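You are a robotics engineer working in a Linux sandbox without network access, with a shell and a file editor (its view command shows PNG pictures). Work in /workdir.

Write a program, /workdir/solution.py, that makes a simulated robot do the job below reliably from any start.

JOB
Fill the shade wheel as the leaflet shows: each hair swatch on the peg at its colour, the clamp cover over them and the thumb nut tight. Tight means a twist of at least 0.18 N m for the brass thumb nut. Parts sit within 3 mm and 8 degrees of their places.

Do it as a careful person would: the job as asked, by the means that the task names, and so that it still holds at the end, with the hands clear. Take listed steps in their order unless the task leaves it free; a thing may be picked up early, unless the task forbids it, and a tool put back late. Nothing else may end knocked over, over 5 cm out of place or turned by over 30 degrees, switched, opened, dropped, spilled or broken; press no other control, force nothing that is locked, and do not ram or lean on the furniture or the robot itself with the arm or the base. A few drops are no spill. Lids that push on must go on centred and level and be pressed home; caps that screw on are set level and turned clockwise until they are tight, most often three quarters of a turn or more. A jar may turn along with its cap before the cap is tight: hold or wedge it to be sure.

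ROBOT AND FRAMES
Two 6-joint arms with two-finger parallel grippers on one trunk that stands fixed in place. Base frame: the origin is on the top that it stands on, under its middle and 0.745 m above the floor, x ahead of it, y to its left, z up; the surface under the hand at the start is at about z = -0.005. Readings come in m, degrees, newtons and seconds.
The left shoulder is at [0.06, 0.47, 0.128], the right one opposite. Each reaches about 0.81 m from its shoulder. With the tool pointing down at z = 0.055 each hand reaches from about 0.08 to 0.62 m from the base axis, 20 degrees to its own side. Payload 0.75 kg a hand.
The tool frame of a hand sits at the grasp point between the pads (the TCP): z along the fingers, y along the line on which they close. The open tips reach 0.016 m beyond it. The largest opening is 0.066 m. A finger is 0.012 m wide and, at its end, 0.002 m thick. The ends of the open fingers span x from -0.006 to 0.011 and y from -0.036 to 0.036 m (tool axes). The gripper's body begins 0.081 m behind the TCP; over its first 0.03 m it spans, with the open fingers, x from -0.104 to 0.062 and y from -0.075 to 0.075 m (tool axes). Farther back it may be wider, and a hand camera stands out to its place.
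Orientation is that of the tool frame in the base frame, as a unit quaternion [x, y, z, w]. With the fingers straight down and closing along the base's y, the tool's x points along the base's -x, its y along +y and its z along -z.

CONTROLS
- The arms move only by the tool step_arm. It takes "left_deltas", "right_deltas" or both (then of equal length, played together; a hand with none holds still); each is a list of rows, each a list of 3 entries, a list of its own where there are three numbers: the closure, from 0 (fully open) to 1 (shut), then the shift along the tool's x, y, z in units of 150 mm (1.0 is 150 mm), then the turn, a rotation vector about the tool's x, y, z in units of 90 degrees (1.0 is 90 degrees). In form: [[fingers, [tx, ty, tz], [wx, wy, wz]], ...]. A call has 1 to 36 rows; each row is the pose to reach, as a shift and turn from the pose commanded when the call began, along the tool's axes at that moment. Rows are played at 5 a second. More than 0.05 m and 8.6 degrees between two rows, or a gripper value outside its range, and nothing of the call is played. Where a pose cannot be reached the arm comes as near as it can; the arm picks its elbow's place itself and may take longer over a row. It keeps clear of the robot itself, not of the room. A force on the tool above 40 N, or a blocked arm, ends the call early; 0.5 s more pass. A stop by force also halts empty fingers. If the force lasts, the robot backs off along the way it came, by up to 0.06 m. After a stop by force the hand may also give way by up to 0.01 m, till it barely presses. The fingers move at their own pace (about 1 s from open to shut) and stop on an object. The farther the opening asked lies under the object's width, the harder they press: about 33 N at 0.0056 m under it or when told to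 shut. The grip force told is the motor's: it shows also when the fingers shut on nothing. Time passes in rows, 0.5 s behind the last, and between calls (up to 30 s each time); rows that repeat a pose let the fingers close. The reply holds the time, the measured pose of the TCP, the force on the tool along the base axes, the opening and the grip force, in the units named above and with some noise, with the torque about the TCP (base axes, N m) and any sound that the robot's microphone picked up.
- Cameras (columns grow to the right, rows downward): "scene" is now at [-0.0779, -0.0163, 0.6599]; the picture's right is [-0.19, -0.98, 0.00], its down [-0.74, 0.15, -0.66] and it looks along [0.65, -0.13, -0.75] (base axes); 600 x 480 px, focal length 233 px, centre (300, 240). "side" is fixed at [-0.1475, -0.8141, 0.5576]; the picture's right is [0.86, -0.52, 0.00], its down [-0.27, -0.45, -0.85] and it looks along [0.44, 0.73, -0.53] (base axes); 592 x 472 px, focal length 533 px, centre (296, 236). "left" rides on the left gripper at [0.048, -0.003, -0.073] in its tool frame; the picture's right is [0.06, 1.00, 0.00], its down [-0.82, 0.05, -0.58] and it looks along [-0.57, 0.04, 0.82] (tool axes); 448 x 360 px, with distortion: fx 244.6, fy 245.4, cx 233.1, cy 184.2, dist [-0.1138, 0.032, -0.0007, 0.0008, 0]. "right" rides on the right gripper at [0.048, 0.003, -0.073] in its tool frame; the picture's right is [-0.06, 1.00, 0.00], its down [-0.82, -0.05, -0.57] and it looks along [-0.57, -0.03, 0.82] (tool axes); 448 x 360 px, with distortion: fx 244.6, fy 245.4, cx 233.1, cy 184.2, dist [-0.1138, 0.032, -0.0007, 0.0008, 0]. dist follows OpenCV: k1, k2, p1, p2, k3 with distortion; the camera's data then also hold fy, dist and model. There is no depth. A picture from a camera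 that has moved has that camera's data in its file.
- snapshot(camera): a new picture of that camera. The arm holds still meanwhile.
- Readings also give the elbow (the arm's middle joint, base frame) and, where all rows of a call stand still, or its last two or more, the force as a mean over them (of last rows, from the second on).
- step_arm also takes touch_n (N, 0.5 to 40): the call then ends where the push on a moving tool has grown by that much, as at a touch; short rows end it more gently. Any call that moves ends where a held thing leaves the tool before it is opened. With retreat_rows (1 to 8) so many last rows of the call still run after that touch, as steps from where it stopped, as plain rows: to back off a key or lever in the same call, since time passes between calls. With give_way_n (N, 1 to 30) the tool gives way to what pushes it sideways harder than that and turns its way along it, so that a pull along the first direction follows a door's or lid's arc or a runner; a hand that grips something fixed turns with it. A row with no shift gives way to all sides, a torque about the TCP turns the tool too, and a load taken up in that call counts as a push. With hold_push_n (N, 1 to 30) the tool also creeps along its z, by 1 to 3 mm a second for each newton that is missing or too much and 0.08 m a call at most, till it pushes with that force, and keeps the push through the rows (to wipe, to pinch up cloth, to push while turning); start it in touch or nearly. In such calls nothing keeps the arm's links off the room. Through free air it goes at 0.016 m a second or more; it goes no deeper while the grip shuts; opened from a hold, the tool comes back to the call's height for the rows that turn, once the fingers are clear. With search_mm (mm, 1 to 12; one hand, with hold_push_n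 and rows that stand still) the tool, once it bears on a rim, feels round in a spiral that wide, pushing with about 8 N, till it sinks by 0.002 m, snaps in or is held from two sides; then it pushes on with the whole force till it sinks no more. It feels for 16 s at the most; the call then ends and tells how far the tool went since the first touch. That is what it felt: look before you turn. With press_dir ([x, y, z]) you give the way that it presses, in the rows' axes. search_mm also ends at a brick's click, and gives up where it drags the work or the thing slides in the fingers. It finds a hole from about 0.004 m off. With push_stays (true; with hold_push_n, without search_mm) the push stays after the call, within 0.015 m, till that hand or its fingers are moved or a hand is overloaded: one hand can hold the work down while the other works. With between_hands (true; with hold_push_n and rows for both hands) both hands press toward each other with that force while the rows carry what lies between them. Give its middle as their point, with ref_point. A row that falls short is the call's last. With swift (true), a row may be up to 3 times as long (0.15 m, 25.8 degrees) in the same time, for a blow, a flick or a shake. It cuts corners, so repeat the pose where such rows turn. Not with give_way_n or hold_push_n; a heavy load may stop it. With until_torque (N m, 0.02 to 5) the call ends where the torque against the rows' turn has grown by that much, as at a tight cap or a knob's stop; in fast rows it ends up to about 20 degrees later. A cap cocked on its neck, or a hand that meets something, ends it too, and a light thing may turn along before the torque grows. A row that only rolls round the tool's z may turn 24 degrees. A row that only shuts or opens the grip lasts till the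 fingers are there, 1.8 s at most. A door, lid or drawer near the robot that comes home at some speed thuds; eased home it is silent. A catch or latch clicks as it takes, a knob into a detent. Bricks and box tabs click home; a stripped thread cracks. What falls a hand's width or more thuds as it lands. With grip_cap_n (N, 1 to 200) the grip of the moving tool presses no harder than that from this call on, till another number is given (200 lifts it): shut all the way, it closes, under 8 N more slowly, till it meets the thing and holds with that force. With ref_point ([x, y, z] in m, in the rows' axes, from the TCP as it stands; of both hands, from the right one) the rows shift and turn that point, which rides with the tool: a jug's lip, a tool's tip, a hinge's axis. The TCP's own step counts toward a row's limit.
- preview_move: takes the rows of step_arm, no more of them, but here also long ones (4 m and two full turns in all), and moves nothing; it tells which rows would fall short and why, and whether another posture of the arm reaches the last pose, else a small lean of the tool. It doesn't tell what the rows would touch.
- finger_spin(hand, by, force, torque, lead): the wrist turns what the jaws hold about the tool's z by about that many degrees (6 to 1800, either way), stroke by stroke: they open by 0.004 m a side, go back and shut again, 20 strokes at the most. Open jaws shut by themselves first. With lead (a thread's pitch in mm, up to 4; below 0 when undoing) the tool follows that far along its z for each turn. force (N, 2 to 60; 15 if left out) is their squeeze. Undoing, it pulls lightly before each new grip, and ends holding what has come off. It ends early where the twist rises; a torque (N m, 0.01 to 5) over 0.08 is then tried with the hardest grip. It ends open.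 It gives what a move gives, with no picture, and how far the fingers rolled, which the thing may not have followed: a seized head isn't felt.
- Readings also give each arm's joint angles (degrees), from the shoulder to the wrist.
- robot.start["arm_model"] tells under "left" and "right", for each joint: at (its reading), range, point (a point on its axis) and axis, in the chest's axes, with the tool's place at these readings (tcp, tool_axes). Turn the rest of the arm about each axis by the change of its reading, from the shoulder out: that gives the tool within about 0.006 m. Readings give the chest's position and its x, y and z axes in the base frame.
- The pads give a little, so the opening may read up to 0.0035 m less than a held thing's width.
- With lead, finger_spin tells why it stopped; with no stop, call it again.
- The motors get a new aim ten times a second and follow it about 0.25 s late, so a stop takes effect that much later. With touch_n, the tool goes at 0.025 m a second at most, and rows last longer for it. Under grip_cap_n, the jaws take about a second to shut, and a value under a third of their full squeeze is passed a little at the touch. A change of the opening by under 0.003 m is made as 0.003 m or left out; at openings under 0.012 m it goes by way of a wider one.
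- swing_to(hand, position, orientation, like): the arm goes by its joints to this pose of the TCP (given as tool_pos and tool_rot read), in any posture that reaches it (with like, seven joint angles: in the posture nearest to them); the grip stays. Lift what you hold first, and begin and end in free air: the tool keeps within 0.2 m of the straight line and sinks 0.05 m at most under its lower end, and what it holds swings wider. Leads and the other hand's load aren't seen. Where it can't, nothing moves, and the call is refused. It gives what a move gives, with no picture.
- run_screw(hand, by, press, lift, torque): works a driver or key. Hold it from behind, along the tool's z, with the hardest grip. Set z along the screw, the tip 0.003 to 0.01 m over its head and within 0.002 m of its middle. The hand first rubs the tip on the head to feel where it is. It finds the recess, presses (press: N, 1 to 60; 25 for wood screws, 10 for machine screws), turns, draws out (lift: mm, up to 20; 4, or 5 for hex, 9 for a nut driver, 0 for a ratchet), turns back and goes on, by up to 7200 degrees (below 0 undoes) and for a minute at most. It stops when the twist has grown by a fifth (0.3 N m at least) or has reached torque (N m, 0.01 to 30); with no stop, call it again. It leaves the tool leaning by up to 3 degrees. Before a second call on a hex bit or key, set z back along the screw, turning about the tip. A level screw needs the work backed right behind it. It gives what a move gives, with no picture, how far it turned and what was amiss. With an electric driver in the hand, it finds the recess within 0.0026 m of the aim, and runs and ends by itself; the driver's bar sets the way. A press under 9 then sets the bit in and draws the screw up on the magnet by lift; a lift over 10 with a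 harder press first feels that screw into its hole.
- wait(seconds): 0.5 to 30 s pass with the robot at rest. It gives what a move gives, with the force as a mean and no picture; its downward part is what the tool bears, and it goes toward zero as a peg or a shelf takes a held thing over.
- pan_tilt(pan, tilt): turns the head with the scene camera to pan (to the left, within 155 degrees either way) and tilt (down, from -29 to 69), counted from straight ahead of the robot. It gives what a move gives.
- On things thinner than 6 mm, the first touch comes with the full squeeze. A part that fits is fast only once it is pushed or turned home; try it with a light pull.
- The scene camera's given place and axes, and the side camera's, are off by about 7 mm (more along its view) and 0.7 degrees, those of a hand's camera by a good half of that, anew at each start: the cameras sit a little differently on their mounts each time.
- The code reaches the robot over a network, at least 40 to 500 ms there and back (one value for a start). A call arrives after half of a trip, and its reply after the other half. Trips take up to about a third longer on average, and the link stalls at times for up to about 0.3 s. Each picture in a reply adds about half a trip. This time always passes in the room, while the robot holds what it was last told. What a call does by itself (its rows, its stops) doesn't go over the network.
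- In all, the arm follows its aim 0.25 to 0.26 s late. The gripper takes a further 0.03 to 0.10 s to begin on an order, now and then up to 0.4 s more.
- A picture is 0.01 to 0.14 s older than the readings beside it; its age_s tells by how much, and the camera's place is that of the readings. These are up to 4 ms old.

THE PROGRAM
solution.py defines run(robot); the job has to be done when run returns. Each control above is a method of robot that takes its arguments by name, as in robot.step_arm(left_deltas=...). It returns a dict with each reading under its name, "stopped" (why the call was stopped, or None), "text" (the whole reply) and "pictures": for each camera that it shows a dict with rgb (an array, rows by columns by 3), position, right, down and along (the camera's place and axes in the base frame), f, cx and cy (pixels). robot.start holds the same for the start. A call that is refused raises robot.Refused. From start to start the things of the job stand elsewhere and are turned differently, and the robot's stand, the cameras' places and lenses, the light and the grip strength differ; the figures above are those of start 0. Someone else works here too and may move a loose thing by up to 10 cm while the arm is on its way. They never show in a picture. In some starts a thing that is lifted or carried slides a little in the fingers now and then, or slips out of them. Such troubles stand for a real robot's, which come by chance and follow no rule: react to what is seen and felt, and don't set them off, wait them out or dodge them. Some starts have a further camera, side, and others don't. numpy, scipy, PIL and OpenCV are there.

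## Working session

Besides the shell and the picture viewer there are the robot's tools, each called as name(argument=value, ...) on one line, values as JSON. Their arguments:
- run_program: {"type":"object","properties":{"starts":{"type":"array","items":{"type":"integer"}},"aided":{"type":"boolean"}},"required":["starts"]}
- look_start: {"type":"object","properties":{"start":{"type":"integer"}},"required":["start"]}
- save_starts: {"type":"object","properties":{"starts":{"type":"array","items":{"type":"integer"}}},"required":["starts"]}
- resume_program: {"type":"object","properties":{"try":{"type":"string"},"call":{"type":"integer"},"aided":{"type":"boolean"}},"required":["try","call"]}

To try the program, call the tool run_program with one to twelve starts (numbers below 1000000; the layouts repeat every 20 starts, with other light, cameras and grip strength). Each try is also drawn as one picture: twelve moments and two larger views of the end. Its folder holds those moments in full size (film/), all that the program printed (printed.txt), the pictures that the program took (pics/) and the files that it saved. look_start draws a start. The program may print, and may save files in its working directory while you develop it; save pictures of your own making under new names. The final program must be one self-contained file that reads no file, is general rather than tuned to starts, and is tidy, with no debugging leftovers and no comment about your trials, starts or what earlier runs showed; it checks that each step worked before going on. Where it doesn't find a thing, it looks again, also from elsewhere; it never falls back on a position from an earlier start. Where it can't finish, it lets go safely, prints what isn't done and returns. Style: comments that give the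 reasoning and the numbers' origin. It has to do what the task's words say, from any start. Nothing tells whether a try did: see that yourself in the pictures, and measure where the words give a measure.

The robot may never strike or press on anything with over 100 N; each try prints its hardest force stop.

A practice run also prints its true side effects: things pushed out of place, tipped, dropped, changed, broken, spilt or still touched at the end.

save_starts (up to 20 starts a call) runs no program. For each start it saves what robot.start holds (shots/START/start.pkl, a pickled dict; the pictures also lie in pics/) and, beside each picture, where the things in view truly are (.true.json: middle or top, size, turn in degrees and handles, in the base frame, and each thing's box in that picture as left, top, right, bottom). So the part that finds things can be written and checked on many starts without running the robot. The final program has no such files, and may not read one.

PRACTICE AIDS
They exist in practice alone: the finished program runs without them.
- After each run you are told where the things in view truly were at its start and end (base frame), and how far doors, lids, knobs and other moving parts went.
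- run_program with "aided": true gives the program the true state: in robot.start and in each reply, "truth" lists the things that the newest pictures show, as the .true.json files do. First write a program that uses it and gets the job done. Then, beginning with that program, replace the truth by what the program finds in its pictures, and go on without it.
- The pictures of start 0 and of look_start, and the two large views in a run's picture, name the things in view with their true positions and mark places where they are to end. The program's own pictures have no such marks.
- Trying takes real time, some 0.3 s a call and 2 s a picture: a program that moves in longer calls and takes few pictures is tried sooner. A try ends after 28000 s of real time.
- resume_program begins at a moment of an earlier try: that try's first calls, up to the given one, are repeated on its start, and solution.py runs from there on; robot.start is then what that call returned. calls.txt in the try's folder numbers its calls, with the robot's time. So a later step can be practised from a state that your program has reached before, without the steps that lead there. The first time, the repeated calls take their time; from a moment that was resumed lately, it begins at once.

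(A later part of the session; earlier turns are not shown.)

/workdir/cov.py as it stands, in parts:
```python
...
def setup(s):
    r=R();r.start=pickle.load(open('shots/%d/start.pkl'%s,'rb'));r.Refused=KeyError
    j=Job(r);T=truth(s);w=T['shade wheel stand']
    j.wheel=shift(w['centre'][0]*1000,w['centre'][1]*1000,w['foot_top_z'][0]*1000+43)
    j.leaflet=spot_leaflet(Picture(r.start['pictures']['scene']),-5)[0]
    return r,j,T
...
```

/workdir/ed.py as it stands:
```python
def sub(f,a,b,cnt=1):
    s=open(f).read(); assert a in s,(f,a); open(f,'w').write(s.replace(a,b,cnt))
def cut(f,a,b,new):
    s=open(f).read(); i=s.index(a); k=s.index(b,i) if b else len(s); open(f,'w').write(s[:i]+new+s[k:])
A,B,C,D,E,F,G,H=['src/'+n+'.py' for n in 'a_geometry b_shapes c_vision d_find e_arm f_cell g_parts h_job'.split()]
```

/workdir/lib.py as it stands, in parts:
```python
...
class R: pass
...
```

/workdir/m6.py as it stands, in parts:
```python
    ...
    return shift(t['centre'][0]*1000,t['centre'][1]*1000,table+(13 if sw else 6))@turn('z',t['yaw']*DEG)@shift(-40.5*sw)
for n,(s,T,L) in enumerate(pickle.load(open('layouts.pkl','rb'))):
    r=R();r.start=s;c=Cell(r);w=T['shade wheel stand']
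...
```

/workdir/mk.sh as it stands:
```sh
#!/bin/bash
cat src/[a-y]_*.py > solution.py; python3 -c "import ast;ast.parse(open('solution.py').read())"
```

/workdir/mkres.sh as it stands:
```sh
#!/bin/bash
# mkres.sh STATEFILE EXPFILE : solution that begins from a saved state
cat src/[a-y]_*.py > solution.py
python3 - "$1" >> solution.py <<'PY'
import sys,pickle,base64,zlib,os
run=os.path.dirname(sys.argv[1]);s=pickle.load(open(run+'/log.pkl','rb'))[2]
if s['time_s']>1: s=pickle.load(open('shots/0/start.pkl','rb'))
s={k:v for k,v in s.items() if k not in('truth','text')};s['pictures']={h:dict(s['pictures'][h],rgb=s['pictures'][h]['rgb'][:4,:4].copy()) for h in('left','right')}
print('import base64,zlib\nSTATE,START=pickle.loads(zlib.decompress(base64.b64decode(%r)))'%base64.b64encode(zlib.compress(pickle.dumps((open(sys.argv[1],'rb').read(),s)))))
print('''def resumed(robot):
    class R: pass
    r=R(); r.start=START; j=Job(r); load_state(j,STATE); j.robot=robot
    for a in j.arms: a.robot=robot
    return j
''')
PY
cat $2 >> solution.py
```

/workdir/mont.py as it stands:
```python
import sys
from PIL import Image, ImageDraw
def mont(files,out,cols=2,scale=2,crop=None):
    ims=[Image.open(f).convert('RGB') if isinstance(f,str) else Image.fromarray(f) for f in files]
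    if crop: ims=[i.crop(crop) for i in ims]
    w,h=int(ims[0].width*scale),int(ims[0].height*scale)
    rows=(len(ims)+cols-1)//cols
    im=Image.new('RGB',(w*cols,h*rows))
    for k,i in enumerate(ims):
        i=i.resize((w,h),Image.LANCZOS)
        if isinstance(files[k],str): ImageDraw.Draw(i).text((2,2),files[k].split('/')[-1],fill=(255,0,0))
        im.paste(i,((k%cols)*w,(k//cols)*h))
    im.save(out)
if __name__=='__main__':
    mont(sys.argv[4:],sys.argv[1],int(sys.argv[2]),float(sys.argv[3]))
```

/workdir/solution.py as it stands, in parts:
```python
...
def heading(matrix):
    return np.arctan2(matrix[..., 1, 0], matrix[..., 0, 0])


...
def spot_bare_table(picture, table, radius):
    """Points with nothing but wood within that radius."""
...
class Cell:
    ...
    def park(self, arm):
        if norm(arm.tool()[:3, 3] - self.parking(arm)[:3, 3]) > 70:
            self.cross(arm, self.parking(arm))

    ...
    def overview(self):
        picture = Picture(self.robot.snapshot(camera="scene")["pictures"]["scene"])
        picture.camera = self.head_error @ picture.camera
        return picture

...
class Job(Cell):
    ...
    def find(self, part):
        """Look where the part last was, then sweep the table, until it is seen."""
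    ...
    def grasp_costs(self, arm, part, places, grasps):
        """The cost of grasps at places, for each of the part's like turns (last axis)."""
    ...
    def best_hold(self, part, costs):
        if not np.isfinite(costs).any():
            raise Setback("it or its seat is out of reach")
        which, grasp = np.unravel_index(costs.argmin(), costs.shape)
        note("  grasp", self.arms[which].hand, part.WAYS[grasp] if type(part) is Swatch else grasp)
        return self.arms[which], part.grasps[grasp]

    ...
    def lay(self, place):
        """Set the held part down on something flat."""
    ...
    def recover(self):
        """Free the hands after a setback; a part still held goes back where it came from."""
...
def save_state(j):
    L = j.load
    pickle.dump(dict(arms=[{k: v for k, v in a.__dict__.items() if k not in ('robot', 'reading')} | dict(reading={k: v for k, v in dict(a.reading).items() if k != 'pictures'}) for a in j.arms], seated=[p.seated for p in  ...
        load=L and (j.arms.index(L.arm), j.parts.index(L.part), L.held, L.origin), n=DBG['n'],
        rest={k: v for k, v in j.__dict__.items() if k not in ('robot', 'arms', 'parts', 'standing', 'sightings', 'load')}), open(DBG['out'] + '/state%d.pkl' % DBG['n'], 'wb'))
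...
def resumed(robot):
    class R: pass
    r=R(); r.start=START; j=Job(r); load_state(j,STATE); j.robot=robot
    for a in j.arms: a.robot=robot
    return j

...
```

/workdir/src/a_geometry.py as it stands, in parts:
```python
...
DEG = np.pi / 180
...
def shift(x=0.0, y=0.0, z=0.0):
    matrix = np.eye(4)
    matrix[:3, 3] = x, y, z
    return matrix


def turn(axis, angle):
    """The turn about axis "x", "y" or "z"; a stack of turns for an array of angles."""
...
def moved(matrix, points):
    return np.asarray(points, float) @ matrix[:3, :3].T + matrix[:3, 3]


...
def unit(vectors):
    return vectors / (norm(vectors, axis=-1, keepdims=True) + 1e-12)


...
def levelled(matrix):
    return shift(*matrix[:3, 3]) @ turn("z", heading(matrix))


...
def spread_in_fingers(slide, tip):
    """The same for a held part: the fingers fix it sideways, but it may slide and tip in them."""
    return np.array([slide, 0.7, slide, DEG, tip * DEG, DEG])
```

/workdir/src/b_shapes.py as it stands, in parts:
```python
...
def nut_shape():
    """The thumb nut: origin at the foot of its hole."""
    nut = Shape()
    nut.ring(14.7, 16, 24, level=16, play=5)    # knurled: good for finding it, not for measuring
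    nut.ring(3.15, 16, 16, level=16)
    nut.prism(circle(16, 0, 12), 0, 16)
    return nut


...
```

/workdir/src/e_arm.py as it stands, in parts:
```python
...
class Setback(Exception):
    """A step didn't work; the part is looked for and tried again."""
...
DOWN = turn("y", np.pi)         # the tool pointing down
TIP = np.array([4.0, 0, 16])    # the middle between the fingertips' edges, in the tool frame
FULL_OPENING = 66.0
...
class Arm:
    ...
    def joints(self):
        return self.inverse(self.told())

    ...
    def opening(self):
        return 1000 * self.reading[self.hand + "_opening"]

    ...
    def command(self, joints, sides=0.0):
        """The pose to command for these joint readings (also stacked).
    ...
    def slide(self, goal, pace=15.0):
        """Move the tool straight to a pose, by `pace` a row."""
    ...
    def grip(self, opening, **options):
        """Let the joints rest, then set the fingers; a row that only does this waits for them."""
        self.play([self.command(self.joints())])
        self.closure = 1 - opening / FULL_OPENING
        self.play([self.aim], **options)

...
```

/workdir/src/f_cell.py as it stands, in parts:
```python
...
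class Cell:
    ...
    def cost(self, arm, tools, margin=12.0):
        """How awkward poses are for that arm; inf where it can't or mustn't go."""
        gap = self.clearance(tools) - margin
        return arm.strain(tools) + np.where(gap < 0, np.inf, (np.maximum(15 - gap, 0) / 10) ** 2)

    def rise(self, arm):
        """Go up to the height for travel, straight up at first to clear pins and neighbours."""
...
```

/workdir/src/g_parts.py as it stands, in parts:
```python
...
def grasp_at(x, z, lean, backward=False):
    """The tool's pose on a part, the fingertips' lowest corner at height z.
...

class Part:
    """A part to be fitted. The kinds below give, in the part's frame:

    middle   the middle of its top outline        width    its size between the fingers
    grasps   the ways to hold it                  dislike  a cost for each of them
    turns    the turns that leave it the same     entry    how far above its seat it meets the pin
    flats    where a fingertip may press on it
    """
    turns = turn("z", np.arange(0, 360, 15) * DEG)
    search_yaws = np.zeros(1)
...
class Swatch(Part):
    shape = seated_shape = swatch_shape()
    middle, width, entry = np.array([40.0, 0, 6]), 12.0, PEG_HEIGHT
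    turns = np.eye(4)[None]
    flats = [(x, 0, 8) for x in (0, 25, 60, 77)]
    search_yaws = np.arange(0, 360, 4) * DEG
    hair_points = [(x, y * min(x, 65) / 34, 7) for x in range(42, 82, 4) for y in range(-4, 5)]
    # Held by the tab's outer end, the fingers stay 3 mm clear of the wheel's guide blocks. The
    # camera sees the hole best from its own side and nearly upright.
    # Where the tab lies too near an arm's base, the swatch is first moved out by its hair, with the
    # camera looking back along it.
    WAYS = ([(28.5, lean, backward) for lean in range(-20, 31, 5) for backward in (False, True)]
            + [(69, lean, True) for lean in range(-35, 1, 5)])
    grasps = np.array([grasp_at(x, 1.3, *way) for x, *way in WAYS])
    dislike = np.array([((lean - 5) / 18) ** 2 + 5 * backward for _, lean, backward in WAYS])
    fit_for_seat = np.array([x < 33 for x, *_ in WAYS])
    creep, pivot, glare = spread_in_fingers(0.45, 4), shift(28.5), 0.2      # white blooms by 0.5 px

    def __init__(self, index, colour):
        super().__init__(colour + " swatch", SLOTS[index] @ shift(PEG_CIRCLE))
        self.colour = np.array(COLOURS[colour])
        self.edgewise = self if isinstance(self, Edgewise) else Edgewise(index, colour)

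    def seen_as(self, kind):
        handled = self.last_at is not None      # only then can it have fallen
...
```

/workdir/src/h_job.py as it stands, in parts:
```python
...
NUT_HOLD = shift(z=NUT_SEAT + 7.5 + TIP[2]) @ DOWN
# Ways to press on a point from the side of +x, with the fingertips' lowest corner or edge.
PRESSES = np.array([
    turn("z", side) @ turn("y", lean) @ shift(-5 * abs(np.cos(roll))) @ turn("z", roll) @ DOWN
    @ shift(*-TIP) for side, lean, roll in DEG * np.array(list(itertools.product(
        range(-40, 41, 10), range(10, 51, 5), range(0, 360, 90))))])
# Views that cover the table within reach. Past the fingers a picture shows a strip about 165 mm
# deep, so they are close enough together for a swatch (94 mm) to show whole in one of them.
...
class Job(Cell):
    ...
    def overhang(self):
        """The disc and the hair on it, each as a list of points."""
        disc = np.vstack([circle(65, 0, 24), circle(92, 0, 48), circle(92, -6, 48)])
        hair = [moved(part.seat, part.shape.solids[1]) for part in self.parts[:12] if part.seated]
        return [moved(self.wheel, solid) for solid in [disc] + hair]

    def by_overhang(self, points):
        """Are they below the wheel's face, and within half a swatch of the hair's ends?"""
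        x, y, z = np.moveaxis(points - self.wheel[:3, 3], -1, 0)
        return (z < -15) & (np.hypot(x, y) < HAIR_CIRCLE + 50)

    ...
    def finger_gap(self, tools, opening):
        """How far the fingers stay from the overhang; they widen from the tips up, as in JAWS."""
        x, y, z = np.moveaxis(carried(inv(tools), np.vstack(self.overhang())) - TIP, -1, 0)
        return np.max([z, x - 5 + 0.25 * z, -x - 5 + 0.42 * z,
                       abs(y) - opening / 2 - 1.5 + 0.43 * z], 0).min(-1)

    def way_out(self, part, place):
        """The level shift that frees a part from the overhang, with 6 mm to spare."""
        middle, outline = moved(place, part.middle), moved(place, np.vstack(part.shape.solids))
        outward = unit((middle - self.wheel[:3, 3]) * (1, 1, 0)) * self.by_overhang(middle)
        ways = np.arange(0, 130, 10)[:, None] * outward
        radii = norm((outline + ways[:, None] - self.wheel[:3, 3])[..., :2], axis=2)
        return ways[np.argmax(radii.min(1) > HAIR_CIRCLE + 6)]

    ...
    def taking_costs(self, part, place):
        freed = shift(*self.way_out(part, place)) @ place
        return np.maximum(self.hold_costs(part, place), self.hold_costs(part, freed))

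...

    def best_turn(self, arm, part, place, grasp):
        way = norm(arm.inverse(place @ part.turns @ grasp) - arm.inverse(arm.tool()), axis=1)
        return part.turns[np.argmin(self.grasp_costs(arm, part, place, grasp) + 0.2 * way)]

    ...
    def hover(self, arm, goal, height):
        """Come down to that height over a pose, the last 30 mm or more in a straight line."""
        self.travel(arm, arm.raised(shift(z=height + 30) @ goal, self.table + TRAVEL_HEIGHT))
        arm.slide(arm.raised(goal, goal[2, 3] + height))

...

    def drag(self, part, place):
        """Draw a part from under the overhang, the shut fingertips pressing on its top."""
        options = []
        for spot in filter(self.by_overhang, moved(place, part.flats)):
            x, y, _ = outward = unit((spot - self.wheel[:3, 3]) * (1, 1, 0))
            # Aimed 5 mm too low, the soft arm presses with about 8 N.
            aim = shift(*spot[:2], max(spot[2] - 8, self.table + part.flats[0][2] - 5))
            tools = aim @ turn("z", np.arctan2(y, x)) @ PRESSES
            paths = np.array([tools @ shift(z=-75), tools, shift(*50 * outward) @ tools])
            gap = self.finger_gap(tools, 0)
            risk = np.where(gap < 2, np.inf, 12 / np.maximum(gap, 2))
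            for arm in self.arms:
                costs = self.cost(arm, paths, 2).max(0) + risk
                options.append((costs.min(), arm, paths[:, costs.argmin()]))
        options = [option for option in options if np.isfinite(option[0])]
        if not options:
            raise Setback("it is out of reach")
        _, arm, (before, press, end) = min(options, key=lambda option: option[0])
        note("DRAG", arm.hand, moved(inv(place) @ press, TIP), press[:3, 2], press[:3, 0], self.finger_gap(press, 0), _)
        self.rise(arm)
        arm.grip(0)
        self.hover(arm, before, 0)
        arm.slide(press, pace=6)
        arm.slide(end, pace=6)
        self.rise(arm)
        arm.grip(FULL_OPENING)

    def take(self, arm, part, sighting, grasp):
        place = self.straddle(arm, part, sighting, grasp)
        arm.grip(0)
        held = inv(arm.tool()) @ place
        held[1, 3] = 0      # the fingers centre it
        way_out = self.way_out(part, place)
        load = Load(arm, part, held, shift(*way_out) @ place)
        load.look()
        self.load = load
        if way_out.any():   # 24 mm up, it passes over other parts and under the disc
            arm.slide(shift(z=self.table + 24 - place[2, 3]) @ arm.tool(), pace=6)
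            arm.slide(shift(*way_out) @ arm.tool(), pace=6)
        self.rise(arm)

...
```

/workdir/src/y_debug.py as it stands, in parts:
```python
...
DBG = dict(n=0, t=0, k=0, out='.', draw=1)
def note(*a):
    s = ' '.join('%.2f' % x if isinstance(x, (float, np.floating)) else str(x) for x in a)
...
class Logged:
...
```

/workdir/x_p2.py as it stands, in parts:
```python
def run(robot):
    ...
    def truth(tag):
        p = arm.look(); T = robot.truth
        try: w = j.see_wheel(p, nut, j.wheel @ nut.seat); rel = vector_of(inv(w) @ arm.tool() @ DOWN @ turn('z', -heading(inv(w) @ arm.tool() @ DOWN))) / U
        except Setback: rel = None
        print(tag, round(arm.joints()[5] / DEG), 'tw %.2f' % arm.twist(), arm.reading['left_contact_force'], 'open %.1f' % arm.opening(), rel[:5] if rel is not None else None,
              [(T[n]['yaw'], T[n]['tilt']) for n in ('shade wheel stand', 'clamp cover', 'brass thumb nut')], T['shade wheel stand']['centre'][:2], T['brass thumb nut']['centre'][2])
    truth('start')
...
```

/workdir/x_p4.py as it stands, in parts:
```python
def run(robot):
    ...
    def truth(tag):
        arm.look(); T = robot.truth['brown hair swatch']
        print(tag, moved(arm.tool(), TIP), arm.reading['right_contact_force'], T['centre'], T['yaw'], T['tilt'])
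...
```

```bash
cd /workdir && python3 - <<'EOF'
from ed import *
cut(H,'''    def drag(self, part, place):''','''    def take(self, arm''','''    def drag(self, part, place):
        """Draw a part 50 mm out from under the overhang, the shut fingertips pressing on it."""
        arm, (first, *rest) = self.plan_drag(part, place)
        self.rise(arm)
        arm.grip(0)
        self.hover(arm, first, 0)
        for tool in rest:
            arm.slide(tool, pace=6)
            note("  drag", moved(arm.tool(), TIP), np.array(arm.reading[arm.hand + "_contact_force"]))
        self.rise(arm)
        arm.grip(FULL_OPENING)

''')
sub(H,'''    def best_turn(self''','''    def plan_drag(self, part, place):
        """The arm, and its way: along the fingers to just above the part, down, and outward."""
        foot = max(place[2, 3] - 3, self.table)     # on the bare table, sightings come out high
        place, paths = shift(z=foot - place[2, 3]) @ levelled(place), []
        for spot in moved(place, part.flats):
            x, y = unit((spot - self.wheel[:3, 3])[:2])
            over = shift(*spot + 3 * Z) @ turn("z", np.arctan2(y, x)) @ PRESSES
            press = shift(z=-9) @ over      # aimed 6 mm too low, the soft arm presses with 10 N
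            paths.append([over @ shift(z=-75), over, press, shift(50 * x, 50 * y) @ press])
        paths = np.concatenate(paths, 1)
        gap = self.finger_gap(paths, 0).min(0)
        risk = np.where(gap < 2, np.inf, 12 / np.maximum(gap, 2))
        costs = risk + [self.cost(arm, paths, 0).max(0) for arm in self.arms]
        if np.isinf(costs).all() or not self.by_overhang(moved(place, part.middle)):
            raise Setback("it is out of reach")
        which, path = np.unravel_index(costs.argmin(), costs.shape)
        note("DRAG", which, moved(inv(place) @ paths[1, path], TIP), paths[1, path, :3, 2], paths[1, path, :3, 0], gap[path], costs.min())
        return self.arms[which], paths[:, path]

    def best_turn(self''')
EOF
cat > oh.py <<'EOF'
from lib import *
import time
DBG['out']='/tmp';rng=np.random.default_rng(0)
Ls=pickle.load(open('layouts.pkl','rb'));res={}
for s,(st,T,leaf) in enumerate(Ls):
    r=R();r.start=st;r.Refused=KeyError;j=Job(r);w=T['shade wheel stand'];j.leaflet=leaf
    j.wheel=shift(w['centre'][0]*1000,w['centre'][1]*1000,w['foot_top_z'][0]*1000+43)@turn('z',(w['yaw']+90)*DEG)
    for p in j.parts[:12]:p.seated=True
    o=[]
    for p in j.parts:
        t=T.get({'thumb nut':'brass thumb nut'}.get(p.name,p.name.replace(' swatch',' hair swatch')))
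        if not t: continue
        pl=shift(*np.array(t['centre'][:2])*1000,t['foot_top_z'][0]*1000)@turn('z',t['yaw']*DEG)@shift(-p.middle[0])
        if j.by_overhang(moved(pl,p.middle)):
            a=j.taking_costs(p,pl);keep=j.by_overhang;j.by_overhang=lambda q:keep(q)&False;b=j.taking_costs(p,pl);del j.by_overhang
            o.append((p.name,round(norm((moved(pl,p.middle)-j.wheel[:3,3])[:2])),int(np.isfinite(a).sum()),int(np.isfinite(b).sum()),norm(j.way_out(p,pl))))
    if o: print(s,o)
    for k in range(40):
        n=rng.integers(1,12)
        for i,p in enumerate(j.parts[:12]):p.seated=i<n
        p=j.parts[n];rad=rng.choice([85,100,115,130,145,160]);an=np.pi+rng.uniform(-1,1)
        pl=shift(*j.wheel[:2,3]+rad*np.array([np.cos(an),np.sin(an)]),j.table)@turn('z',rng.uniform(0,7))@shift(-40)
        if np.isfinite(j.taking_costs(p,pl)).any(): c=0
        else:
            try: j.plan_drag(p,pl);c=1
            except Setback: c=2
        res.setdefault(rad,[0,0,0])[c]+=1
for k in sorted(res):print(k,res[k])
EOF
time python3 oh.py
```

```text
1 [('white swatch', 173, 30, 30, np.float64(0.0))]
2 [('white swatch', 162, 26, 30, np.float64(0.0))]
3 [('white swatch', 148, 1, 28, np.float64(0.0))]
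4 [('blue swatch', 171, 35, 35, np.float64(0.0)), ('white swatch', 165, 29, 29, np.float64(0.0))]
6 [('white swatch', 173, 32, 32, np.float64(0.0))]
9 [('white swatch', 164, 33, 37, np.float64(0.0))]
11 [('white swatch', 165, 20, 27, np.float64(0.0))]
14 [('blue swatch', 164, 24, 29, np.float64(0.0))]
17 [('white swatch', 156, 19, 28, np.float64(0.0))]
18 [('blue swatch', 164, 30, 30, np.float64(0.0))]
19 [('blue swatch', 173, 28, 28, np.float64(0.0))]
85 [12, 111, 29]
100 [22, 95, 7]
115 [67, 67, 2]
130 [68, 48, 7]
145 [91, 19, 4]
160 [134, 7, 10]
real	0m44.698s
user	0m40.799s
sys	0m3.864s
```

```bash
cd /workdir && cat > oh2.py <<'EOF'
from lib import *
DBG['out']='/tmp'
Ls=pickle.load(open('layouts.pkl','rb'))
for s,(st,T,leaf) in enumerate(Ls):
    r=R();r.start=st;r.Refused=KeyError;j=Job(r);w=T['shade wheel stand'];j.leaflet=leaf
    j.wheel=shift(w['centre'][0]*1000,w['centre'][1]*1000,w['foot_top_z'][0]*1000+43)@turn('z',(w['yaw']+90)*DEG)
    for n,p in enumerate(j.parts[:12]):
        t=T.get(p.name.replace(' swatch',' hair swatch'))
        pl=shift(*np.array(t['centre'][:2])*1000,t['foot_top_z'][0]*1000)@turn('z',t['yaw']*DEG)@shift(-p.middle[0])
        if j.by_overhang(moved(pl,p.middle)):
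            o=[]
            for m in (n,12):
                for i,q in enumerate(j.parts[:12]):q.seated=i<m
                tl=pl@p.grasps[p.WAYS.index((28.5,5,False))]
                o+=[round(min(j.finger_gap(shift(z=h)@tl,32) for h in(0,20,40)),1),int(np.isfinite(j.taking_costs(p,pl)).sum())]
            print(s,p.name,round(pl[2,3]-j.table),o)
EOF
python3 oh2.py; grep -A8 "plan white" runs/042_start16063/notes.txt | head -12 | cut -c1-120
```

```text
1 white swatch 13 [np.float64(46.6), 30, np.float64(14.0), 30]
2 white swatch 13 [np.float64(39.7), 30, np.float64(6.3), 26]
3 white swatch 13 [np.float64(-5.1), 1, np.float64(-5.1), 1]
4 blue swatch 13 [np.float64(36.0), 35, np.float64(13.3), 35]
4 white swatch 13 [np.float64(13.7), 29, np.float64(13.7), 29]
6 white swatch 13 [np.float64(18.2), 32, np.float64(18.2), 32]
9 white swatch 13 [np.float64(40.3), 37, np.float64(6.4), 33]
11 white swatch 13 [np.float64(6.8), 20, np.float64(6.8), 20]
14 blue swatch 13 [np.float64(39.2), 29, np.float64(13.6), 24]
17 white swatch 13 [np.float64(10.4), 19, np.float64(10.4), 19]
18 blue swatch 13 [np.float64(40.5), 30, np.float64(6.7), 30]
19 blue swatch 13 [np.float64(40.0), 28, np.float64(10.7), 28]
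[335 431s] plan white swatch 0.08 0.00 0.04
[335 431s]   grasp right (28.5, 0, False)
[340 439s] relocate [ 0.47 -0.66  0.69  0.02  0.09 -0.16] 0.93 53 53 0.35 6.20
[342 441s] relocate [-0.16  0.01 -0.08 -0.01  0.01  0.06] 0.92 108 106 0.24 6.13
[343 443s]    at 7.39 [1.12 1.42 0.56] [ 2.30 -0.70  7.60] 306.01
[344 444s]    at 7.39 [1.30 1.60 1.66] [ -9.90 -11.90  -0.30] 306.89
[345 445s]    at 7.39 [1.30 1.64 1.66] [-10.30 -12.50  -1.50] 307.17
[348 447s] held [-0.08  0.03  0.10  0.01 -0.06 -0.90] 0.98 42 42 10.80
[352 453s] held [-0.22 -0.04  0.20 -0.02 -2.21 -0.20] 0.75 30 31 10.80
```

```bash
cd /workdir && cat > x_p5.py <<'EOF'
def run(robot):
    robot = Logged(robot); j = resumed(robot)
    for a in j.arms: a.reading = robot.start; a.aim = None; a.closure = 0
    arm = j.arms[1]; arm.closure = 1 - 32 / 66
    def truth(tag):
        robot.snapshot(camera='scene'); T = robot.truth
        print(tag, arm.opening(), j.finger_gap(arm.tool(), arm.opening()), [(T[n]['centre'], T[n]['yaw'], T[n]['tilt']) for n in ('orange hair swatch', 'shade wheel stand')])
    truth('start')
    arm.aim = arm.command(arm.joints())
    for o in (36, 40, 44):
        arm.grip(o); truth('open')
EOF
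./mkres.sh runs/042_start16063/state335.pkl x_p5.py
```

```text
(no output)
```

resume_program(try="042_start16063", call=345, aided=true)

```text
start 16063: the program ran to its end; ended at 453 s after 10 calls; force stops 0; side effects: sw orange is still touched; picture: runs/045_start16063/film.png
truly, at the start (base frame, m): shade wheel stand middle [0.309, -0.119, 0.033], turned -176.0 degrees; red hair swatch middle [0.261, -0.309, 0.011], turned -5.0 degrees; orange hair swatch middle [0.248, -0.458, 0.011], turned -5.0 degrees; yellow hair swatch middle [0.302, 0.217, 0.011], turned -13.0 degrees; green hair swatch middle [0.244, -0.508, 0.011], turned -5.0 degrees; teal hair swatch middle [0.334, 0.364, 0.011], turned -13.0 degrees; blue hair swatch middle [0.28, 0.12, 0.011], turned -13.0 degrees; purple hair swatch middle [0.256, -0.358, 0.011], turned -5.0 degrees; pink hair swatch middle [0.312, 0.266, 0.011], turned -13.0 degrees; white hair swatch middle [0.265, -0.259, 0.011], turned -5.0 degrees; grey hair swatch middle [0.252, -0.408, 0.011], turned -5.0 degrees; brown hair swatch middle [0.323, 0.315, 0.011], turned -13.0 degrees; black hair swatch middle [0.291, 0.169, 0.011], turned -13.0 degrees; clamp cover middle [0.415, 0.119, 0.008], turned -126.0 degrees; brass thumb nut middle [0.397, -0.292, 0.008], turned 34.0 degrees; cream parts board middle [0.359, 0.23, 0.0], turned -103.0 degrees
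truly, at the end (base frame, m): shade wheel stand middle [0.309, -0.119, 0.033], turned -176.0 degrees; red hair swatch middle [0.314, -0.196, 0.042], turned -86.0 degrees; orange hair swatch middle [0.281, -0.176, 0.045], turned -120.0 degrees; yellow hair swatch middle [0.245, -0.162, 0.042], turned -146.0 degrees; green hair swatch middle [0.232, -0.125, 0.042], turned -176.0 degrees; teal hair swatch middle [0.24, -0.085, 0.042], turned 154.0 degrees; blue hair swatch middle [0.265, -0.055, 0.042], turned 124.0 degrees; purple hair swatch middle [0.303, -0.042, 0.042], turned 94.0 degrees; pink hair swatch middle [0.342, -0.05, 0.042], turned 64.0 degrees; white hair swatch middle [0.265, -0.259, 0.011], turned -5.0 degrees; grey hair swatch middle [0.252, -0.408, 0.011], turned -5.0 degrees; brown hair swatch middle [0.323, 0.315, 0.011], turned -13.0 degrees; black hair swatch middle [0.291, 0.169, 0.011], turned -13.0 degrees; clamp cover middle [0.415, 0.119, 0.008], turned -126.0 degrees; brass thumb nut middle [0.397, -0.292, 0.008], turned 34.0 degrees; green parts board middle [0.307, -0.388, 0.0], turned -95.0 degrees
start 31.5 -6.20078349949172 [([0.275, -0.188, 0.043], -117.0, 6), ([0.309, -0.119, 0.033], -176.0, 0)]
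open 36.4 -10.44392204768101 [([0.277, -0.184, 0.044], -118.0, 9), ([0.309, -0.119, 0.033], -176.0, 0)]
open 40.4 -14.760176222431154 [([0.279, -0.18, 0.044], -120.0, 9), ([0.309, -0.119, 0.033], -176.0, 0)]
open 44.5 -16.231511251878874 [([0.281, -0.176, 0.045], -120.0, 9), ([0.309, -0.119, 0.033], -176.0, 0)]
```

```bash
cd /workdir && ls v | grep -i "leaf\|lf" ; ls runs/00[3-6]*/pics | head -40 | tr '\n' ' '; grep -n -i "leaflet" src/a_geometry.py; sed -n 1,22p src/a_geometry.py
```

```text
runs/003_start0/pics: 000_left.json 000_left.png 000_right.json 000_right.png 000_scene.json 000_scene.png 000_side.json 000_side.png 003_right.json 003_right.png 005_right.json 005_right.png 008_right.json 008_right.png 010_right.json 010_right.png 014_right.json 014_right.png 017_right.json 017_right.png 020_right.json 020_right.png 023_right.json 023_right.png 026_right.json 026_right.png 029_right.json 029_right.png 033_right.json 033_right.png 037_left.json 037_left.png 039_left.json 039_left.png 041_left.json 041_left.png 045_right.json 045_right.png 047_right.json """Fill the shade wheel: twelve swatches on their pegs, the clamp cover, the thumb nut.

The arms are soft and their readings are centimetres off, while a hole forgives less than 2 mm.
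So everything rests on the hand cameras:

1. Each arm calibrates its joint offsets and its camera mount on the wheel's printed stripes.
2. A part is located by fitting its outline to the edges in the pictures: where it lies, in the
   fingers and on the wheel.
3. It is lowered in small corrected steps, let go, and looked at again; if it isn't seated it is
   taken up anew. A part that one arm can't both take and place is handed over on the table.

Lengths are in mm and angles in radians; a pose is a 4 x 4 matrix.
"""
import itertools
from contextlib import suppress

import cv2
import numpy as np
from numpy.linalg import inv, norm
from scipy.optimize import least_squares, linear_sum_assignment
from scipy.spatial.transform import Rotation
from scipy.special import ndtr
```

```bash
cd /workdir && python3 - <<'EOF'
import json,glob,numpy as np
c=[]
for f in glob.glob('runs/00[1-9]*/pics/*_right.json')+glob.glob('runs/00[1-9]*/pics/*_left.json'):
    d=json.load(open(f))
    if 'along' in d: c.append((round(d['along'][0],2),f,np.round(d['position'],2)))
c.sort(key=lambda t:-t[0])
for x in c[:6]:print(x)
from mont import mont
mont([x[1][:-4]+'png' for x in c[:2]],'v/a.png',2,1.7)
EOF
```

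```text
(0.87, 'runs/003_start0/pics/047_right.json', array([ 0.35, -0.1 ,  0.24]))
(0.87, 'runs/003_start0/pics/050_right.json', array([0.35, 0.01, 0.25]))
(0.87, 'runs/003_start0/pics/045_right.json', array([ 0.34, -0.2 ,  0.26]))
(0.79, 'runs/003_start0/pics/041_left.json', array([0.31, 0.23, 0.08]))
(0.65, 'runs/004_start0/pics/152_right.json', array([ 0.23, -0.09,  0.21]))
(0.59, 'runs/004_start0/pics/147_right.json', array([ 0.21, -0.04,  0.22]))
```

View /workdir/v/a.png

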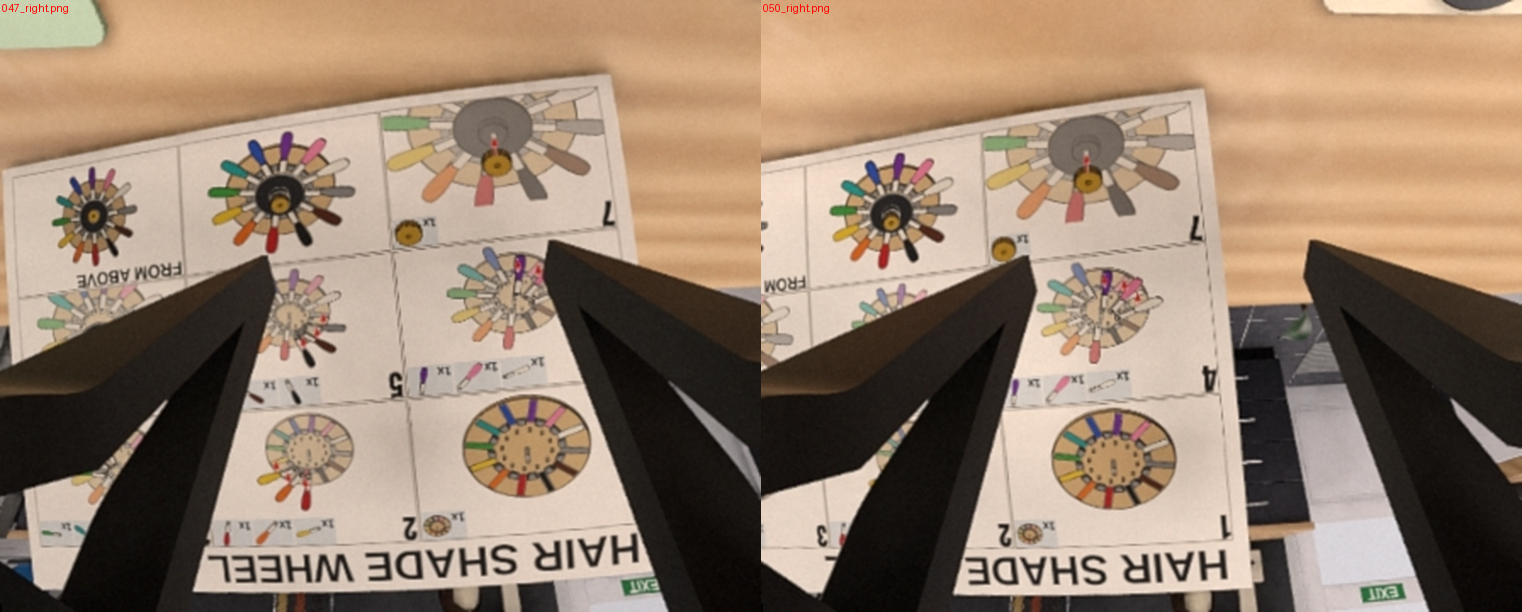

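```bash
cd /workdir && python3 - <<'EOF'
from ed import *
cut(G,'''    # Where the tab lies too near an arm's base''','''    creep, pivot, glare = spread_in_fingers(0.45''','''    # Where an arm's base or the wheel bars that, the swatch is first moved out by its hair or by
    # another part of the tab, held so that the camera still sees enough of it.
    WAYS = ([(28.5, lean, backward) for lean in range(-20, 31, 5) for backward in (False, True)]
            + [(69, lean, True) for lean in range(-35, 1, 5)]
            + [(x, lean, x < 9) for lean in range(-20, 31, 5) for x in (2, 14)])
    grasps = np.array([grasp_at(x, 1.3, *way) for x, *way in WAYS])
    dislike = np.array([((lean - 5) / 18) ** 2 + (7 if x < 28 else 5 * backward)
                        for x, lean, backward in WAYS])
    fit_for_seat = np.array([x == 28.5 for x, *_ in WAYS])
''')
EOF
sed -i 's/except Setback: c=2/except Setback: c=2;rad>125 and print("   none",s,rad,moved(pl,p.middle)[:2].round(),round(heading(pl)\/DEG))/' oh.py; python3 oh.py | tail -32
```

```text
1 [('white swatch', 173, 52, 52, np.float64(0.0))]
2 [('white swatch', 162, 45, 51, np.float64(0.0))]
   none 2 160 [105.00 -28.00] 131
   none 2 160 [103.00 -41.00] 33
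   none 2 145 [128.00  -7.00] -52
   none 2 145 [121.00 -26.00] 132
3 [('white swatch', 148, 10, 49, np.float64(0.0))]
4 [('blue swatch', 171, 64, 64, np.float64(0.0)), ('white swatch', 165, 50, 50, np.float64(0.0))]
6 [('white swatch', 173, 59, 59, np.float64(0.0))]
   none 6 145 [116.00  23.00] 32
   none 6 160 [102.00  18.00] 170
9 [('white swatch', 164, 61, 68, np.float64(0.0))]
11 [('white swatch', 165, 40, 47, np.float64(0.0))]
   none 13 130 [170.00  -1.00] 177
14 [('blue swatch', 164, 32, 51, np.float64(0.0))]
   none 14 130 [139.00   5.00] 4
   none 14 160 [107.00  -4.00] 136
   none 14 145 [124.00   9.00] 12
   none 16 160 [99.00  1.00] 7
   none 16 160 [98.00 -4.00] 110
17 [('white swatch', 156, 40, 49, np.float64(0.0))]
18 [('blue swatch', 164, 52, 55, np.float64(0.0))]
   none 18 160 [113.00 -30.00] -19
   none 18 130 [144.00 -19.00] -2
   none 18 160 [113.00 -25.00] 150
19 [('blue swatch', 173, 49, 49, np.float64(0.0))]
85 [25, 98, 29]
100 [38, 79, 7]
115 [82, 52, 2]
130 [81, 35, 7]
145 [97, 13, 4]
160 [137, 6, 8]
```

```bash
cd /workdir && python3 - <<'EOF'
from ed import *
cut(H,'''# Ways to press on a point''','''# Views that cover the table''','')
sub(G,'''class Part:
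''','''def drag_path(side, lean, roll, length):
    """The tool's poses for dragging the origin toward +x with the fingertips' lowest corner: along
    the fingers to 3 mm above it, down, and away. Aimed 6 mm too low, they press with about 10 N."""
    tool = (turn("y", lean * DEG) @ shift(-5 * abs(np.cos(roll * DEG))) @ turn("z", roll * DEG)
            @ DOWN @ shift(*-TIP))
    steps = [shift(*3 * Z - 75 * tool[:3, 2]), shift(z=3), shift(z=-6), shift(length, 0, -6)]
    return turn("z", side * DEG) @ steps @ tool


DRAGS = np.array([drag_path(*way) for way in itertools.product(
    range(-60, 61, 12), range(10, 46, 5), range(0, 360, 90), (25, 50))])


class Part:
''')
cut(H,'''    def plan_drag(self''','''    def best_turn(self''','''    def plan_drag(self, part, place):
        """The arm and the path that get the part farthest out, with room for the fingers."""
        foot = max(place[2, 3] - 3, self.table)     # on the bare table, sightings come out high
        spots = moved(shift(z=foot - place[2, 3]) @ levelled(place), part.flats)
        x, y, _ = (spots - self.wheel[:3, 3]).T
        paths = np.concatenate([shift(*spot) @ turn("z", outward) @ DRAGS
                                for spot, outward in zip(spots, np.arctan2(y, x))])
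        gain = np.tile(DRAGS[:, 3, 0, 3] - DRAGS[:, 2, 0, 3], len(spots))
        gap = self.finger_gap(paths[:, 1], 0)
        merit = np.where(gap < 2, np.inf, 12 / np.maximum(gap, 2) + 50 / gain)
        costs = merit + [self.cost(arm, paths, 0).max(1) for arm in self.arms]
        if np.isinf(costs).all() or not self.by_overhang(moved(place, part.middle)):
            raise Setback("it is out of reach")
        which, path = np.unravel_index(costs.argmin(), costs.shape)
        note("DRAG", which, moved(inv(place) @ paths[path, 1], TIP), paths[path, 1, :3, 2], paths[path, 1, :3, 0], gap[path], gain[path], costs.min())
        return self.arms[which], paths[path]

''')
sub(H,'merit = np','drawbacks = np');sub(H,'costs = merit +','costs = drawbacks +')
sub(H,'Draw a part 50 mm out from under','Draw a part out from under')
EOF
time python3 oh.py | grep -v "^[0-9]* \[(" | tail -32
```

```text
85 [25, 113, 14]
100 [38, 86, 0]
115 [82, 54, 0]
130 [81, 42, 0]
145 [97, 17, 0]
160 [137, 14, 0]
real	0m57.638s
user	0m51.470s
sys	0m6.060s
```

```bash
cd /workdir && python3 - <<'EOF'
from ed import *
sub(H,'self.cost(arm, paths, 0).max(1)','self.cost(arm, paths, 5).max(1)')
EOF
cat > x_under.py <<'EOF'

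RNG = np.random.default_rng(SEED)
def shove(j, part):
    """Test rig: put the swatch under the overhang."""
    s = j.find(part); arm, grasp = j.best_hold(part, j.taking_costs(part, s.place))
    for a in j.arms: j.park(a)
    pts = spot_bare_table(j.overview(), j.table, 58)
    r = norm(pts[:, :2] - j.wheel[:2, 3], axis=1); pts = pts[(r > 172) & (r < 200) & (pts[:, 0] < j.wheel[0, 3])]
    for _ in range(200):
        p = pts[RNG.integers(len(pts))]; laid = shift(*p) @ turn('z', RNG.uniform(0, 6.28)) @ shift(-40)
        if np.isinf(j.grasp_costs(arm, part, laid, grasp)).all(): continue
        d = (p - j.wheel[:3, 3]) * (1, 1, 0); rad = RNG.uniform(95, 145); vec = unit(d) * (norm(d) - rad)
        try: arm2, path = j.plan_drag(part, shift(*-vec) @ laid); break
        except Setback: continue
    j.take(arm, part, s, grasp); j.lay(laid); j.sightings.pop()
    j.rise(arm2); arm2.grip(0); j.hover(arm2, shift(*vec) @ path[1], 8)
    for t in (shift(*vec) @ path[2], path[2], path[1], path[0]): arm2.slide(t, pace=6)
    j.rise(arm2); arm2.grip(FULL_OPENING)
    note('SHOVED', part.name, rad, heading(laid) / DEG, np.arctan2(d[1], d[0]) / DEG)
    print('shoved', part.name, round(rad), 'call', DBG['n'])
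    save_state(j)
_fit = Job.fit
def fit2(j, part, attempts=10):
    if type(part) is Swatch and j.parts.index(part) >= 4 and not hasattr(part, 'done'):
        part.done = 1
        try: shove(j, part)
        except Setback as e: print('rig', e); j.recover()
    return _fit(j, part, attempts)
Job.fit = fit2
EOF
./mk.sh; (echo "SEED=1"; cat x_under.py) >> solution.py
```

```text
(no output)
```

run_program(starts=[13060,14061,16063])

```text
start 13060: the program crashed; ended at 1118 s after 702 calls; force stops 0; side effects: none; picture: runs/046_start13060/film.png
truly, at the start (base frame, m): shade wheel stand middle [0.273, -0.068, 0.035], turned 86.0 degrees; red hair swatch middle [0.265, -0.307, 0.013], turned -7.0 degrees; orange hair swatch middle [0.247, -0.456, 0.013], turned -7.0 degrees; yellow hair swatch middle [0.29, 0.218, 0.013], turned -4.0 degrees; green hair swatch middle [0.242, -0.506, 0.013], turned -7.0 degrees; teal hair swatch middle [0.3, 0.368, 0.013], turned -4.0 degrees; blue hair swatch middle [0.284, 0.119, 0.013], turned -4.0 degrees; purple hair swatch middle [0.259, -0.357, 0.013], turned -7.0 degrees; pink hair swatch middle [0.293, 0.268, 0.013], turned -4.0 degrees; white hair swatch middle [0.27, -0.258, 0.013], turned -7.0 degrees; grey hair swatch middle [0.253, -0.407, 0.013], turned -7.0 degrees; brown hair swatch middle [0.296, 0.318, 0.013], turned -4.0 degrees; black hair swatch middle [0.287, 0.169, 0.013], turned -4.0 degrees; clamp cover middle [0.407, 0.176, 0.01], turned -94.0 degrees; brass thumb nut middle [0.381, -0.336, 0.01], turned -97.0 degrees; cream parts board middle [0.345, 0.24, 0.002], turned -94.0 degrees
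truly, at the end (base frame, m): shade wheel stand middle [0.273, -0.068, 0.035], turned 86.0 degrees; red hair swatch middle [0.196, -0.063, 0.044], turned 176.0 degrees; orange hair swatch middle [0.209, -0.025, 0.044], turned 146.0 degrees; yellow hair swatch middle [0.239, 0.002, 0.044], turned 116.0 degrees; green hair swatch middle [0.278, 0.009, 0.044], turned 86.0 degrees; teal hair swatch middle [0.156, 0.011, 0.0], turned 53.0 degrees; blue hair swatch middle [0.342, -0.033, 0.044], turned 26.0 degrees; purple hair swatch middle [0.35, -0.072, 0.044], turned -4.0 degrees; pink hair swatch middle [0.337, -0.11, 0.044], turned -34.0 degrees; white hair swatch middle [0.307, -0.137, 0.044], turned -64.0 degrees; grey hair swatch middle [0.16, -0.08, 0.0], turned -169.0 degrees; brown hair swatch middle [0.119, -0.125, 0.0], turned -153.0 degrees; black hair swatch middle [0.287, 0.169, 0.013], turned -4.0 degrees; clamp cover middle [0.407, 0.176, 0.01], turned -94.0 degrees; brass thumb nut middle [0.381, -0.336, 0.01], turned -97.0 degrees; green parts board middle [0.309, -0.388, 0.002], turned -97.0 degrees
shoved teal swatch 142 call 169
teal swatch: it isn't where it was
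teal swatch: it isn't where it was
teal swatch: it isn't where it was
teal swatch: it isn't where it was
teal swatch: it isn't where it was
shoved blue swatch 115 call 250
blue swatch: it isn't where it was
shoved purple swatch 133 call 355
shoved pink swatch 143 call 416
shoved white swatch 103 call 475
shoved grey swatch 101 call 557
grey swatch: it isn't where it was
grey swatch: it isn't where it was
Not done: the teal swatch isn't in its place; the grey swatch isn't in its place; the brown swatch isn't in its place; the black swatch isn't in its place; the clamp cover isn't in its place; the thumb nut isn't in its place; the thumb nut isn't tight
Traceback (most recent call last):
  File "solution.py", line 1801, in run
    job.assemble()
    ~~~~~~~~~~~~^^
  File "solution.py", line 1767, in assemble
    self.fit(swatch, attempts=5)
    ~~~~~~~~^^^^^^^^^^^^^^^^^^^^
  File "solution.py", line 1878, in fit2
    try: shove(j, part)
         ~~~~~^^^^^^^^^
  File "solution.py", line 1868, in shove
    j.rise(arm2); arm2.grip(0); j.hover(arm2, shift(*vec) @ path[1], 8)
           ^^^^
UnboundLocalError: cannot access local variable 'arm2' where it is not associated with a value

start 14061: the program crashed; ended at 707 s after 554 calls; force stops 0; side effects: none; picture: runs/046_start14061/film.png
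truly, at the start (base frame, m): shade wheel stand middle [0.352, -0.015, 0.029], turned 104.0 degrees; red hair swatch middle [0.276, -0.224, 0.007], turned -11.0 degrees; orange hair swatch middle [0.248, -0.372, 0.007], turned -11.0 degrees; yellow hair swatch middle [0.319, 0.262, 0.007], turned -6.0 degrees; green hair swatch middle [0.238, -0.421, 0.007], turned -11.0 degrees; teal hair swatch middle [0.335, 0.411, 0.007], turned -6.0 degrees; blue hair swatch middle [0.308, 0.162, 0.007], turned -6.0 degrees; purple hair swatch middle [0.266, -0.273, 0.007], turned -11.0 degrees; pink hair swatch middle [0.324, 0.311, 0.007], turned -6.0 degrees; white hair swatch middle [0.285, -0.175, 0.007], turned -11.0 degrees; grey hair swatch middle [0.257, -0.322, 0.007], turned -11.0 degrees; brown hair swatch middle [0.33, 0.361, 0.007], turned -6.0 degrees; black hair swatch middle [0.313, 0.212, 0.007], turned -6.0 degrees; clamp cover middle [0.419, 0.183, 0.004], turned -6.0 degrees; brass thumb nut middle [0.38, -0.24, 0.004], turned -65.0 degrees; cream parts board middle [0.374, 0.281, -0.003], turned -96.0 degrees
truly, at the end (base frame, m): shade wheel stand middle [0.353, -0.015, 0.029], turned 104.0 degrees; red hair swatch middle [0.275, -0.067, -0.006], turned 133.0 degrees; orange hair swatch middle [0.279, 0.006, 0.038], turned 164.0 degrees; yellow hair swatch middle [0.298, 0.04, 0.038], turned 134.0 degrees; green hair swatch middle [0.334, 0.059, 0.038], turned 104.0 degrees; teal hair swatch middle [0.373, 0.059, 0.038], turned 75.0 degrees; blue hair swatch middle [0.408, 0.039, 0.038], turned 45.0 degrees; purple hair swatch middle [0.427, 0.003, 0.038], turned 14.0 degrees; pink hair swatch middle [0.427, -0.037, 0.038], turned -16.0 degrees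; white hair swatch middle [0.231, 0.041, -0.006], turned 121.0 degrees; grey hair swatch middle [0.257, -0.322, 0.007], turned -11.0 degrees; brown hair swatch middle [0.33, 0.361, 0.007], turned -6.0 degrees; black hair swatch middle [0.313, 0.212, 0.007], turned -6.0 degrees; clamp cover middle [0.419, 0.183, 0.004], turned -6.0 degrees; brass thumb nut middle [0.38, -0.24, 0.004], turned -65.0 degrees; green parts board middle [0.314, -0.308, -0.003], turned -101.0 degrees
shoved teal swatch 102 call 195
shoved blue swatch 111 call 258
shoved purple swatch 115 call 348
shoved pink swatch 96 call 433
shoved white swatch 134 call 533
white swatch: it isn't where it was
Not done: the white swatch isn't in its place; the grey swatch isn't in its place; the brown swatch isn't in its place; the black swatch isn't in its place; the clamp cover isn't in its place; the thumb nut isn't in its place; the thumb nut isn't tight
Traceback (most recent call last):
  File "solution.py", line 1801, in run
    job.assemble()
    ~~~~~~~~~~~~^^
  File "solution.py", line 1767, in assemble
    self.fit(swatch, attempts=5)
    ~~~~~~~~^^^^^^^^^^^^^^^^^^^^
  File "solution.py", line 1880, in fit2
    return _fit(j, part, attempts)
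  File "solution.py", line 1662, in fit
    if np.isinf(self.taking_costs(form, sighting.place)).all():
                ~~~~~~~~~~~~~~~~~^^^^^^^^^^^^^^^^^^^^^^
  File "solution.py", line 1426, in taking_costs
    freed = shift(*self.way_out(part, place)) @ place
                   ~~~~~~~~~~~~^^^^^^^^^^^^^
  File "solution.py", line 1267, in way_out
    middle, outline = moved(place, part.middle), moved(place, np.vstack(part.shape.solids))
                                                              ~~~~~~~~~^^^^^^^^^^^^^^^^^^^
ValueError: need at least one array to concatenate

start 16063: the program ran to its end; ended at 1186 s after 845 calls; force stops 0; side effects: none; picture: runs/046_start16063/film.png
truly, at the start (base frame, m): shade wheel stand middle [0.309, -0.119, 0.033], turned -176.0 degrees; red hair swatch middle [0.261, -0.309, 0.011], turned -5.0 degrees; orange hair swatch middle [0.248, -0.458, 0.011], turned -5.0 degrees; yellow hair swatch middle [0.302, 0.217, 0.011], turned -13.0 degrees; green hair swatch middle [0.244, -0.508, 0.011], turned -5.0 degrees; teal hair swatch middle [0.334, 0.364, 0.011], turned -13.0 degrees; blue hair swatch middle [0.28, 0.12, 0.011], turned -13.0 degrees; purple hair swatch middle [0.256, -0.358, 0.011], turned -5.0 degrees; pink hair swatch middle [0.312, 0.266, 0.011], turned -13.0 degrees; white hair swatch middle [0.265, -0.259, 0.011], turned -5.0 degrees; grey hair swatch middle [0.252, -0.408, 0.011], turned -5.0 degrees; brown hair swatch middle [0.323, 0.315, 0.011], turned -13.0 degrees; black hair swatch middle [0.291, 0.169, 0.011], turned -13.0 degrees; clamp cover middle [0.415, 0.119, 0.008], turned -126.0 degrees; brass thumb nut middle [0.397, -0.292, 0.008], turned 34.0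 degrees; cream parts board middle [0.359, 0.23, 0.0], turned -103.0 degrees
truly, at the end (base frame, m): shade wheel stand middle [0.309, -0.121, 0.033], turned -178.0 degrees; red hair swatch middle [0.312, -0.199, 0.042], turned -87.0 degrees; orange hair swatch middle [0.273, -0.189, 0.042], turned -117.0 degrees; yellow hair swatch middle [0.244, -0.163, 0.042], turned -148.0 degrees; green hair swatch middle [0.232, -0.124, 0.042], turned -178.0 degrees; teal hair swatch middle [0.241, -0.086, 0.042], turned 153.0 degrees; blue hair swatch middle [0.268, -0.057, 0.042], turned 122.0 degrees; purple hair swatch middle [0.306, -0.044, 0.042], turned 93.0 degrees; pink hair swatch middle [0.344, -0.053, 0.042], turned 62.0 degrees; white hair swatch middle [0.374, -0.081, 0.042], turned 32.0 degrees; grey hair swatch middle [0.386, -0.118, 0.042], turned 3.0 degrees; brown hair swatch middle [0.377, -0.157, 0.042], turned -27.0 degrees; black hair swatch middle [0.35, -0.187, 0.042], turned -58.0 degrees; clamp cover middle [0.308, -0.121, 0.054], turned -72.0 degrees; brass thumb nut middle [0.309, -0.121, 0.07], turned 27.0 degrees; green parts board middle [0.307, -0.388, 0.0], turned -95.0 degrees
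shoved teal swatch 102 call 196
shoved blue swatch 133 call 258
shoved purple swatch 134 call 319
shoved pink swatch 133 call 401
shoved white swatch 119 call 482
shoved grey swatch 131 call 547
shoved brown swatch 109 call 608
shoved black swatch 121 call 667
Done: the wheel is filled and clamped tight.
```

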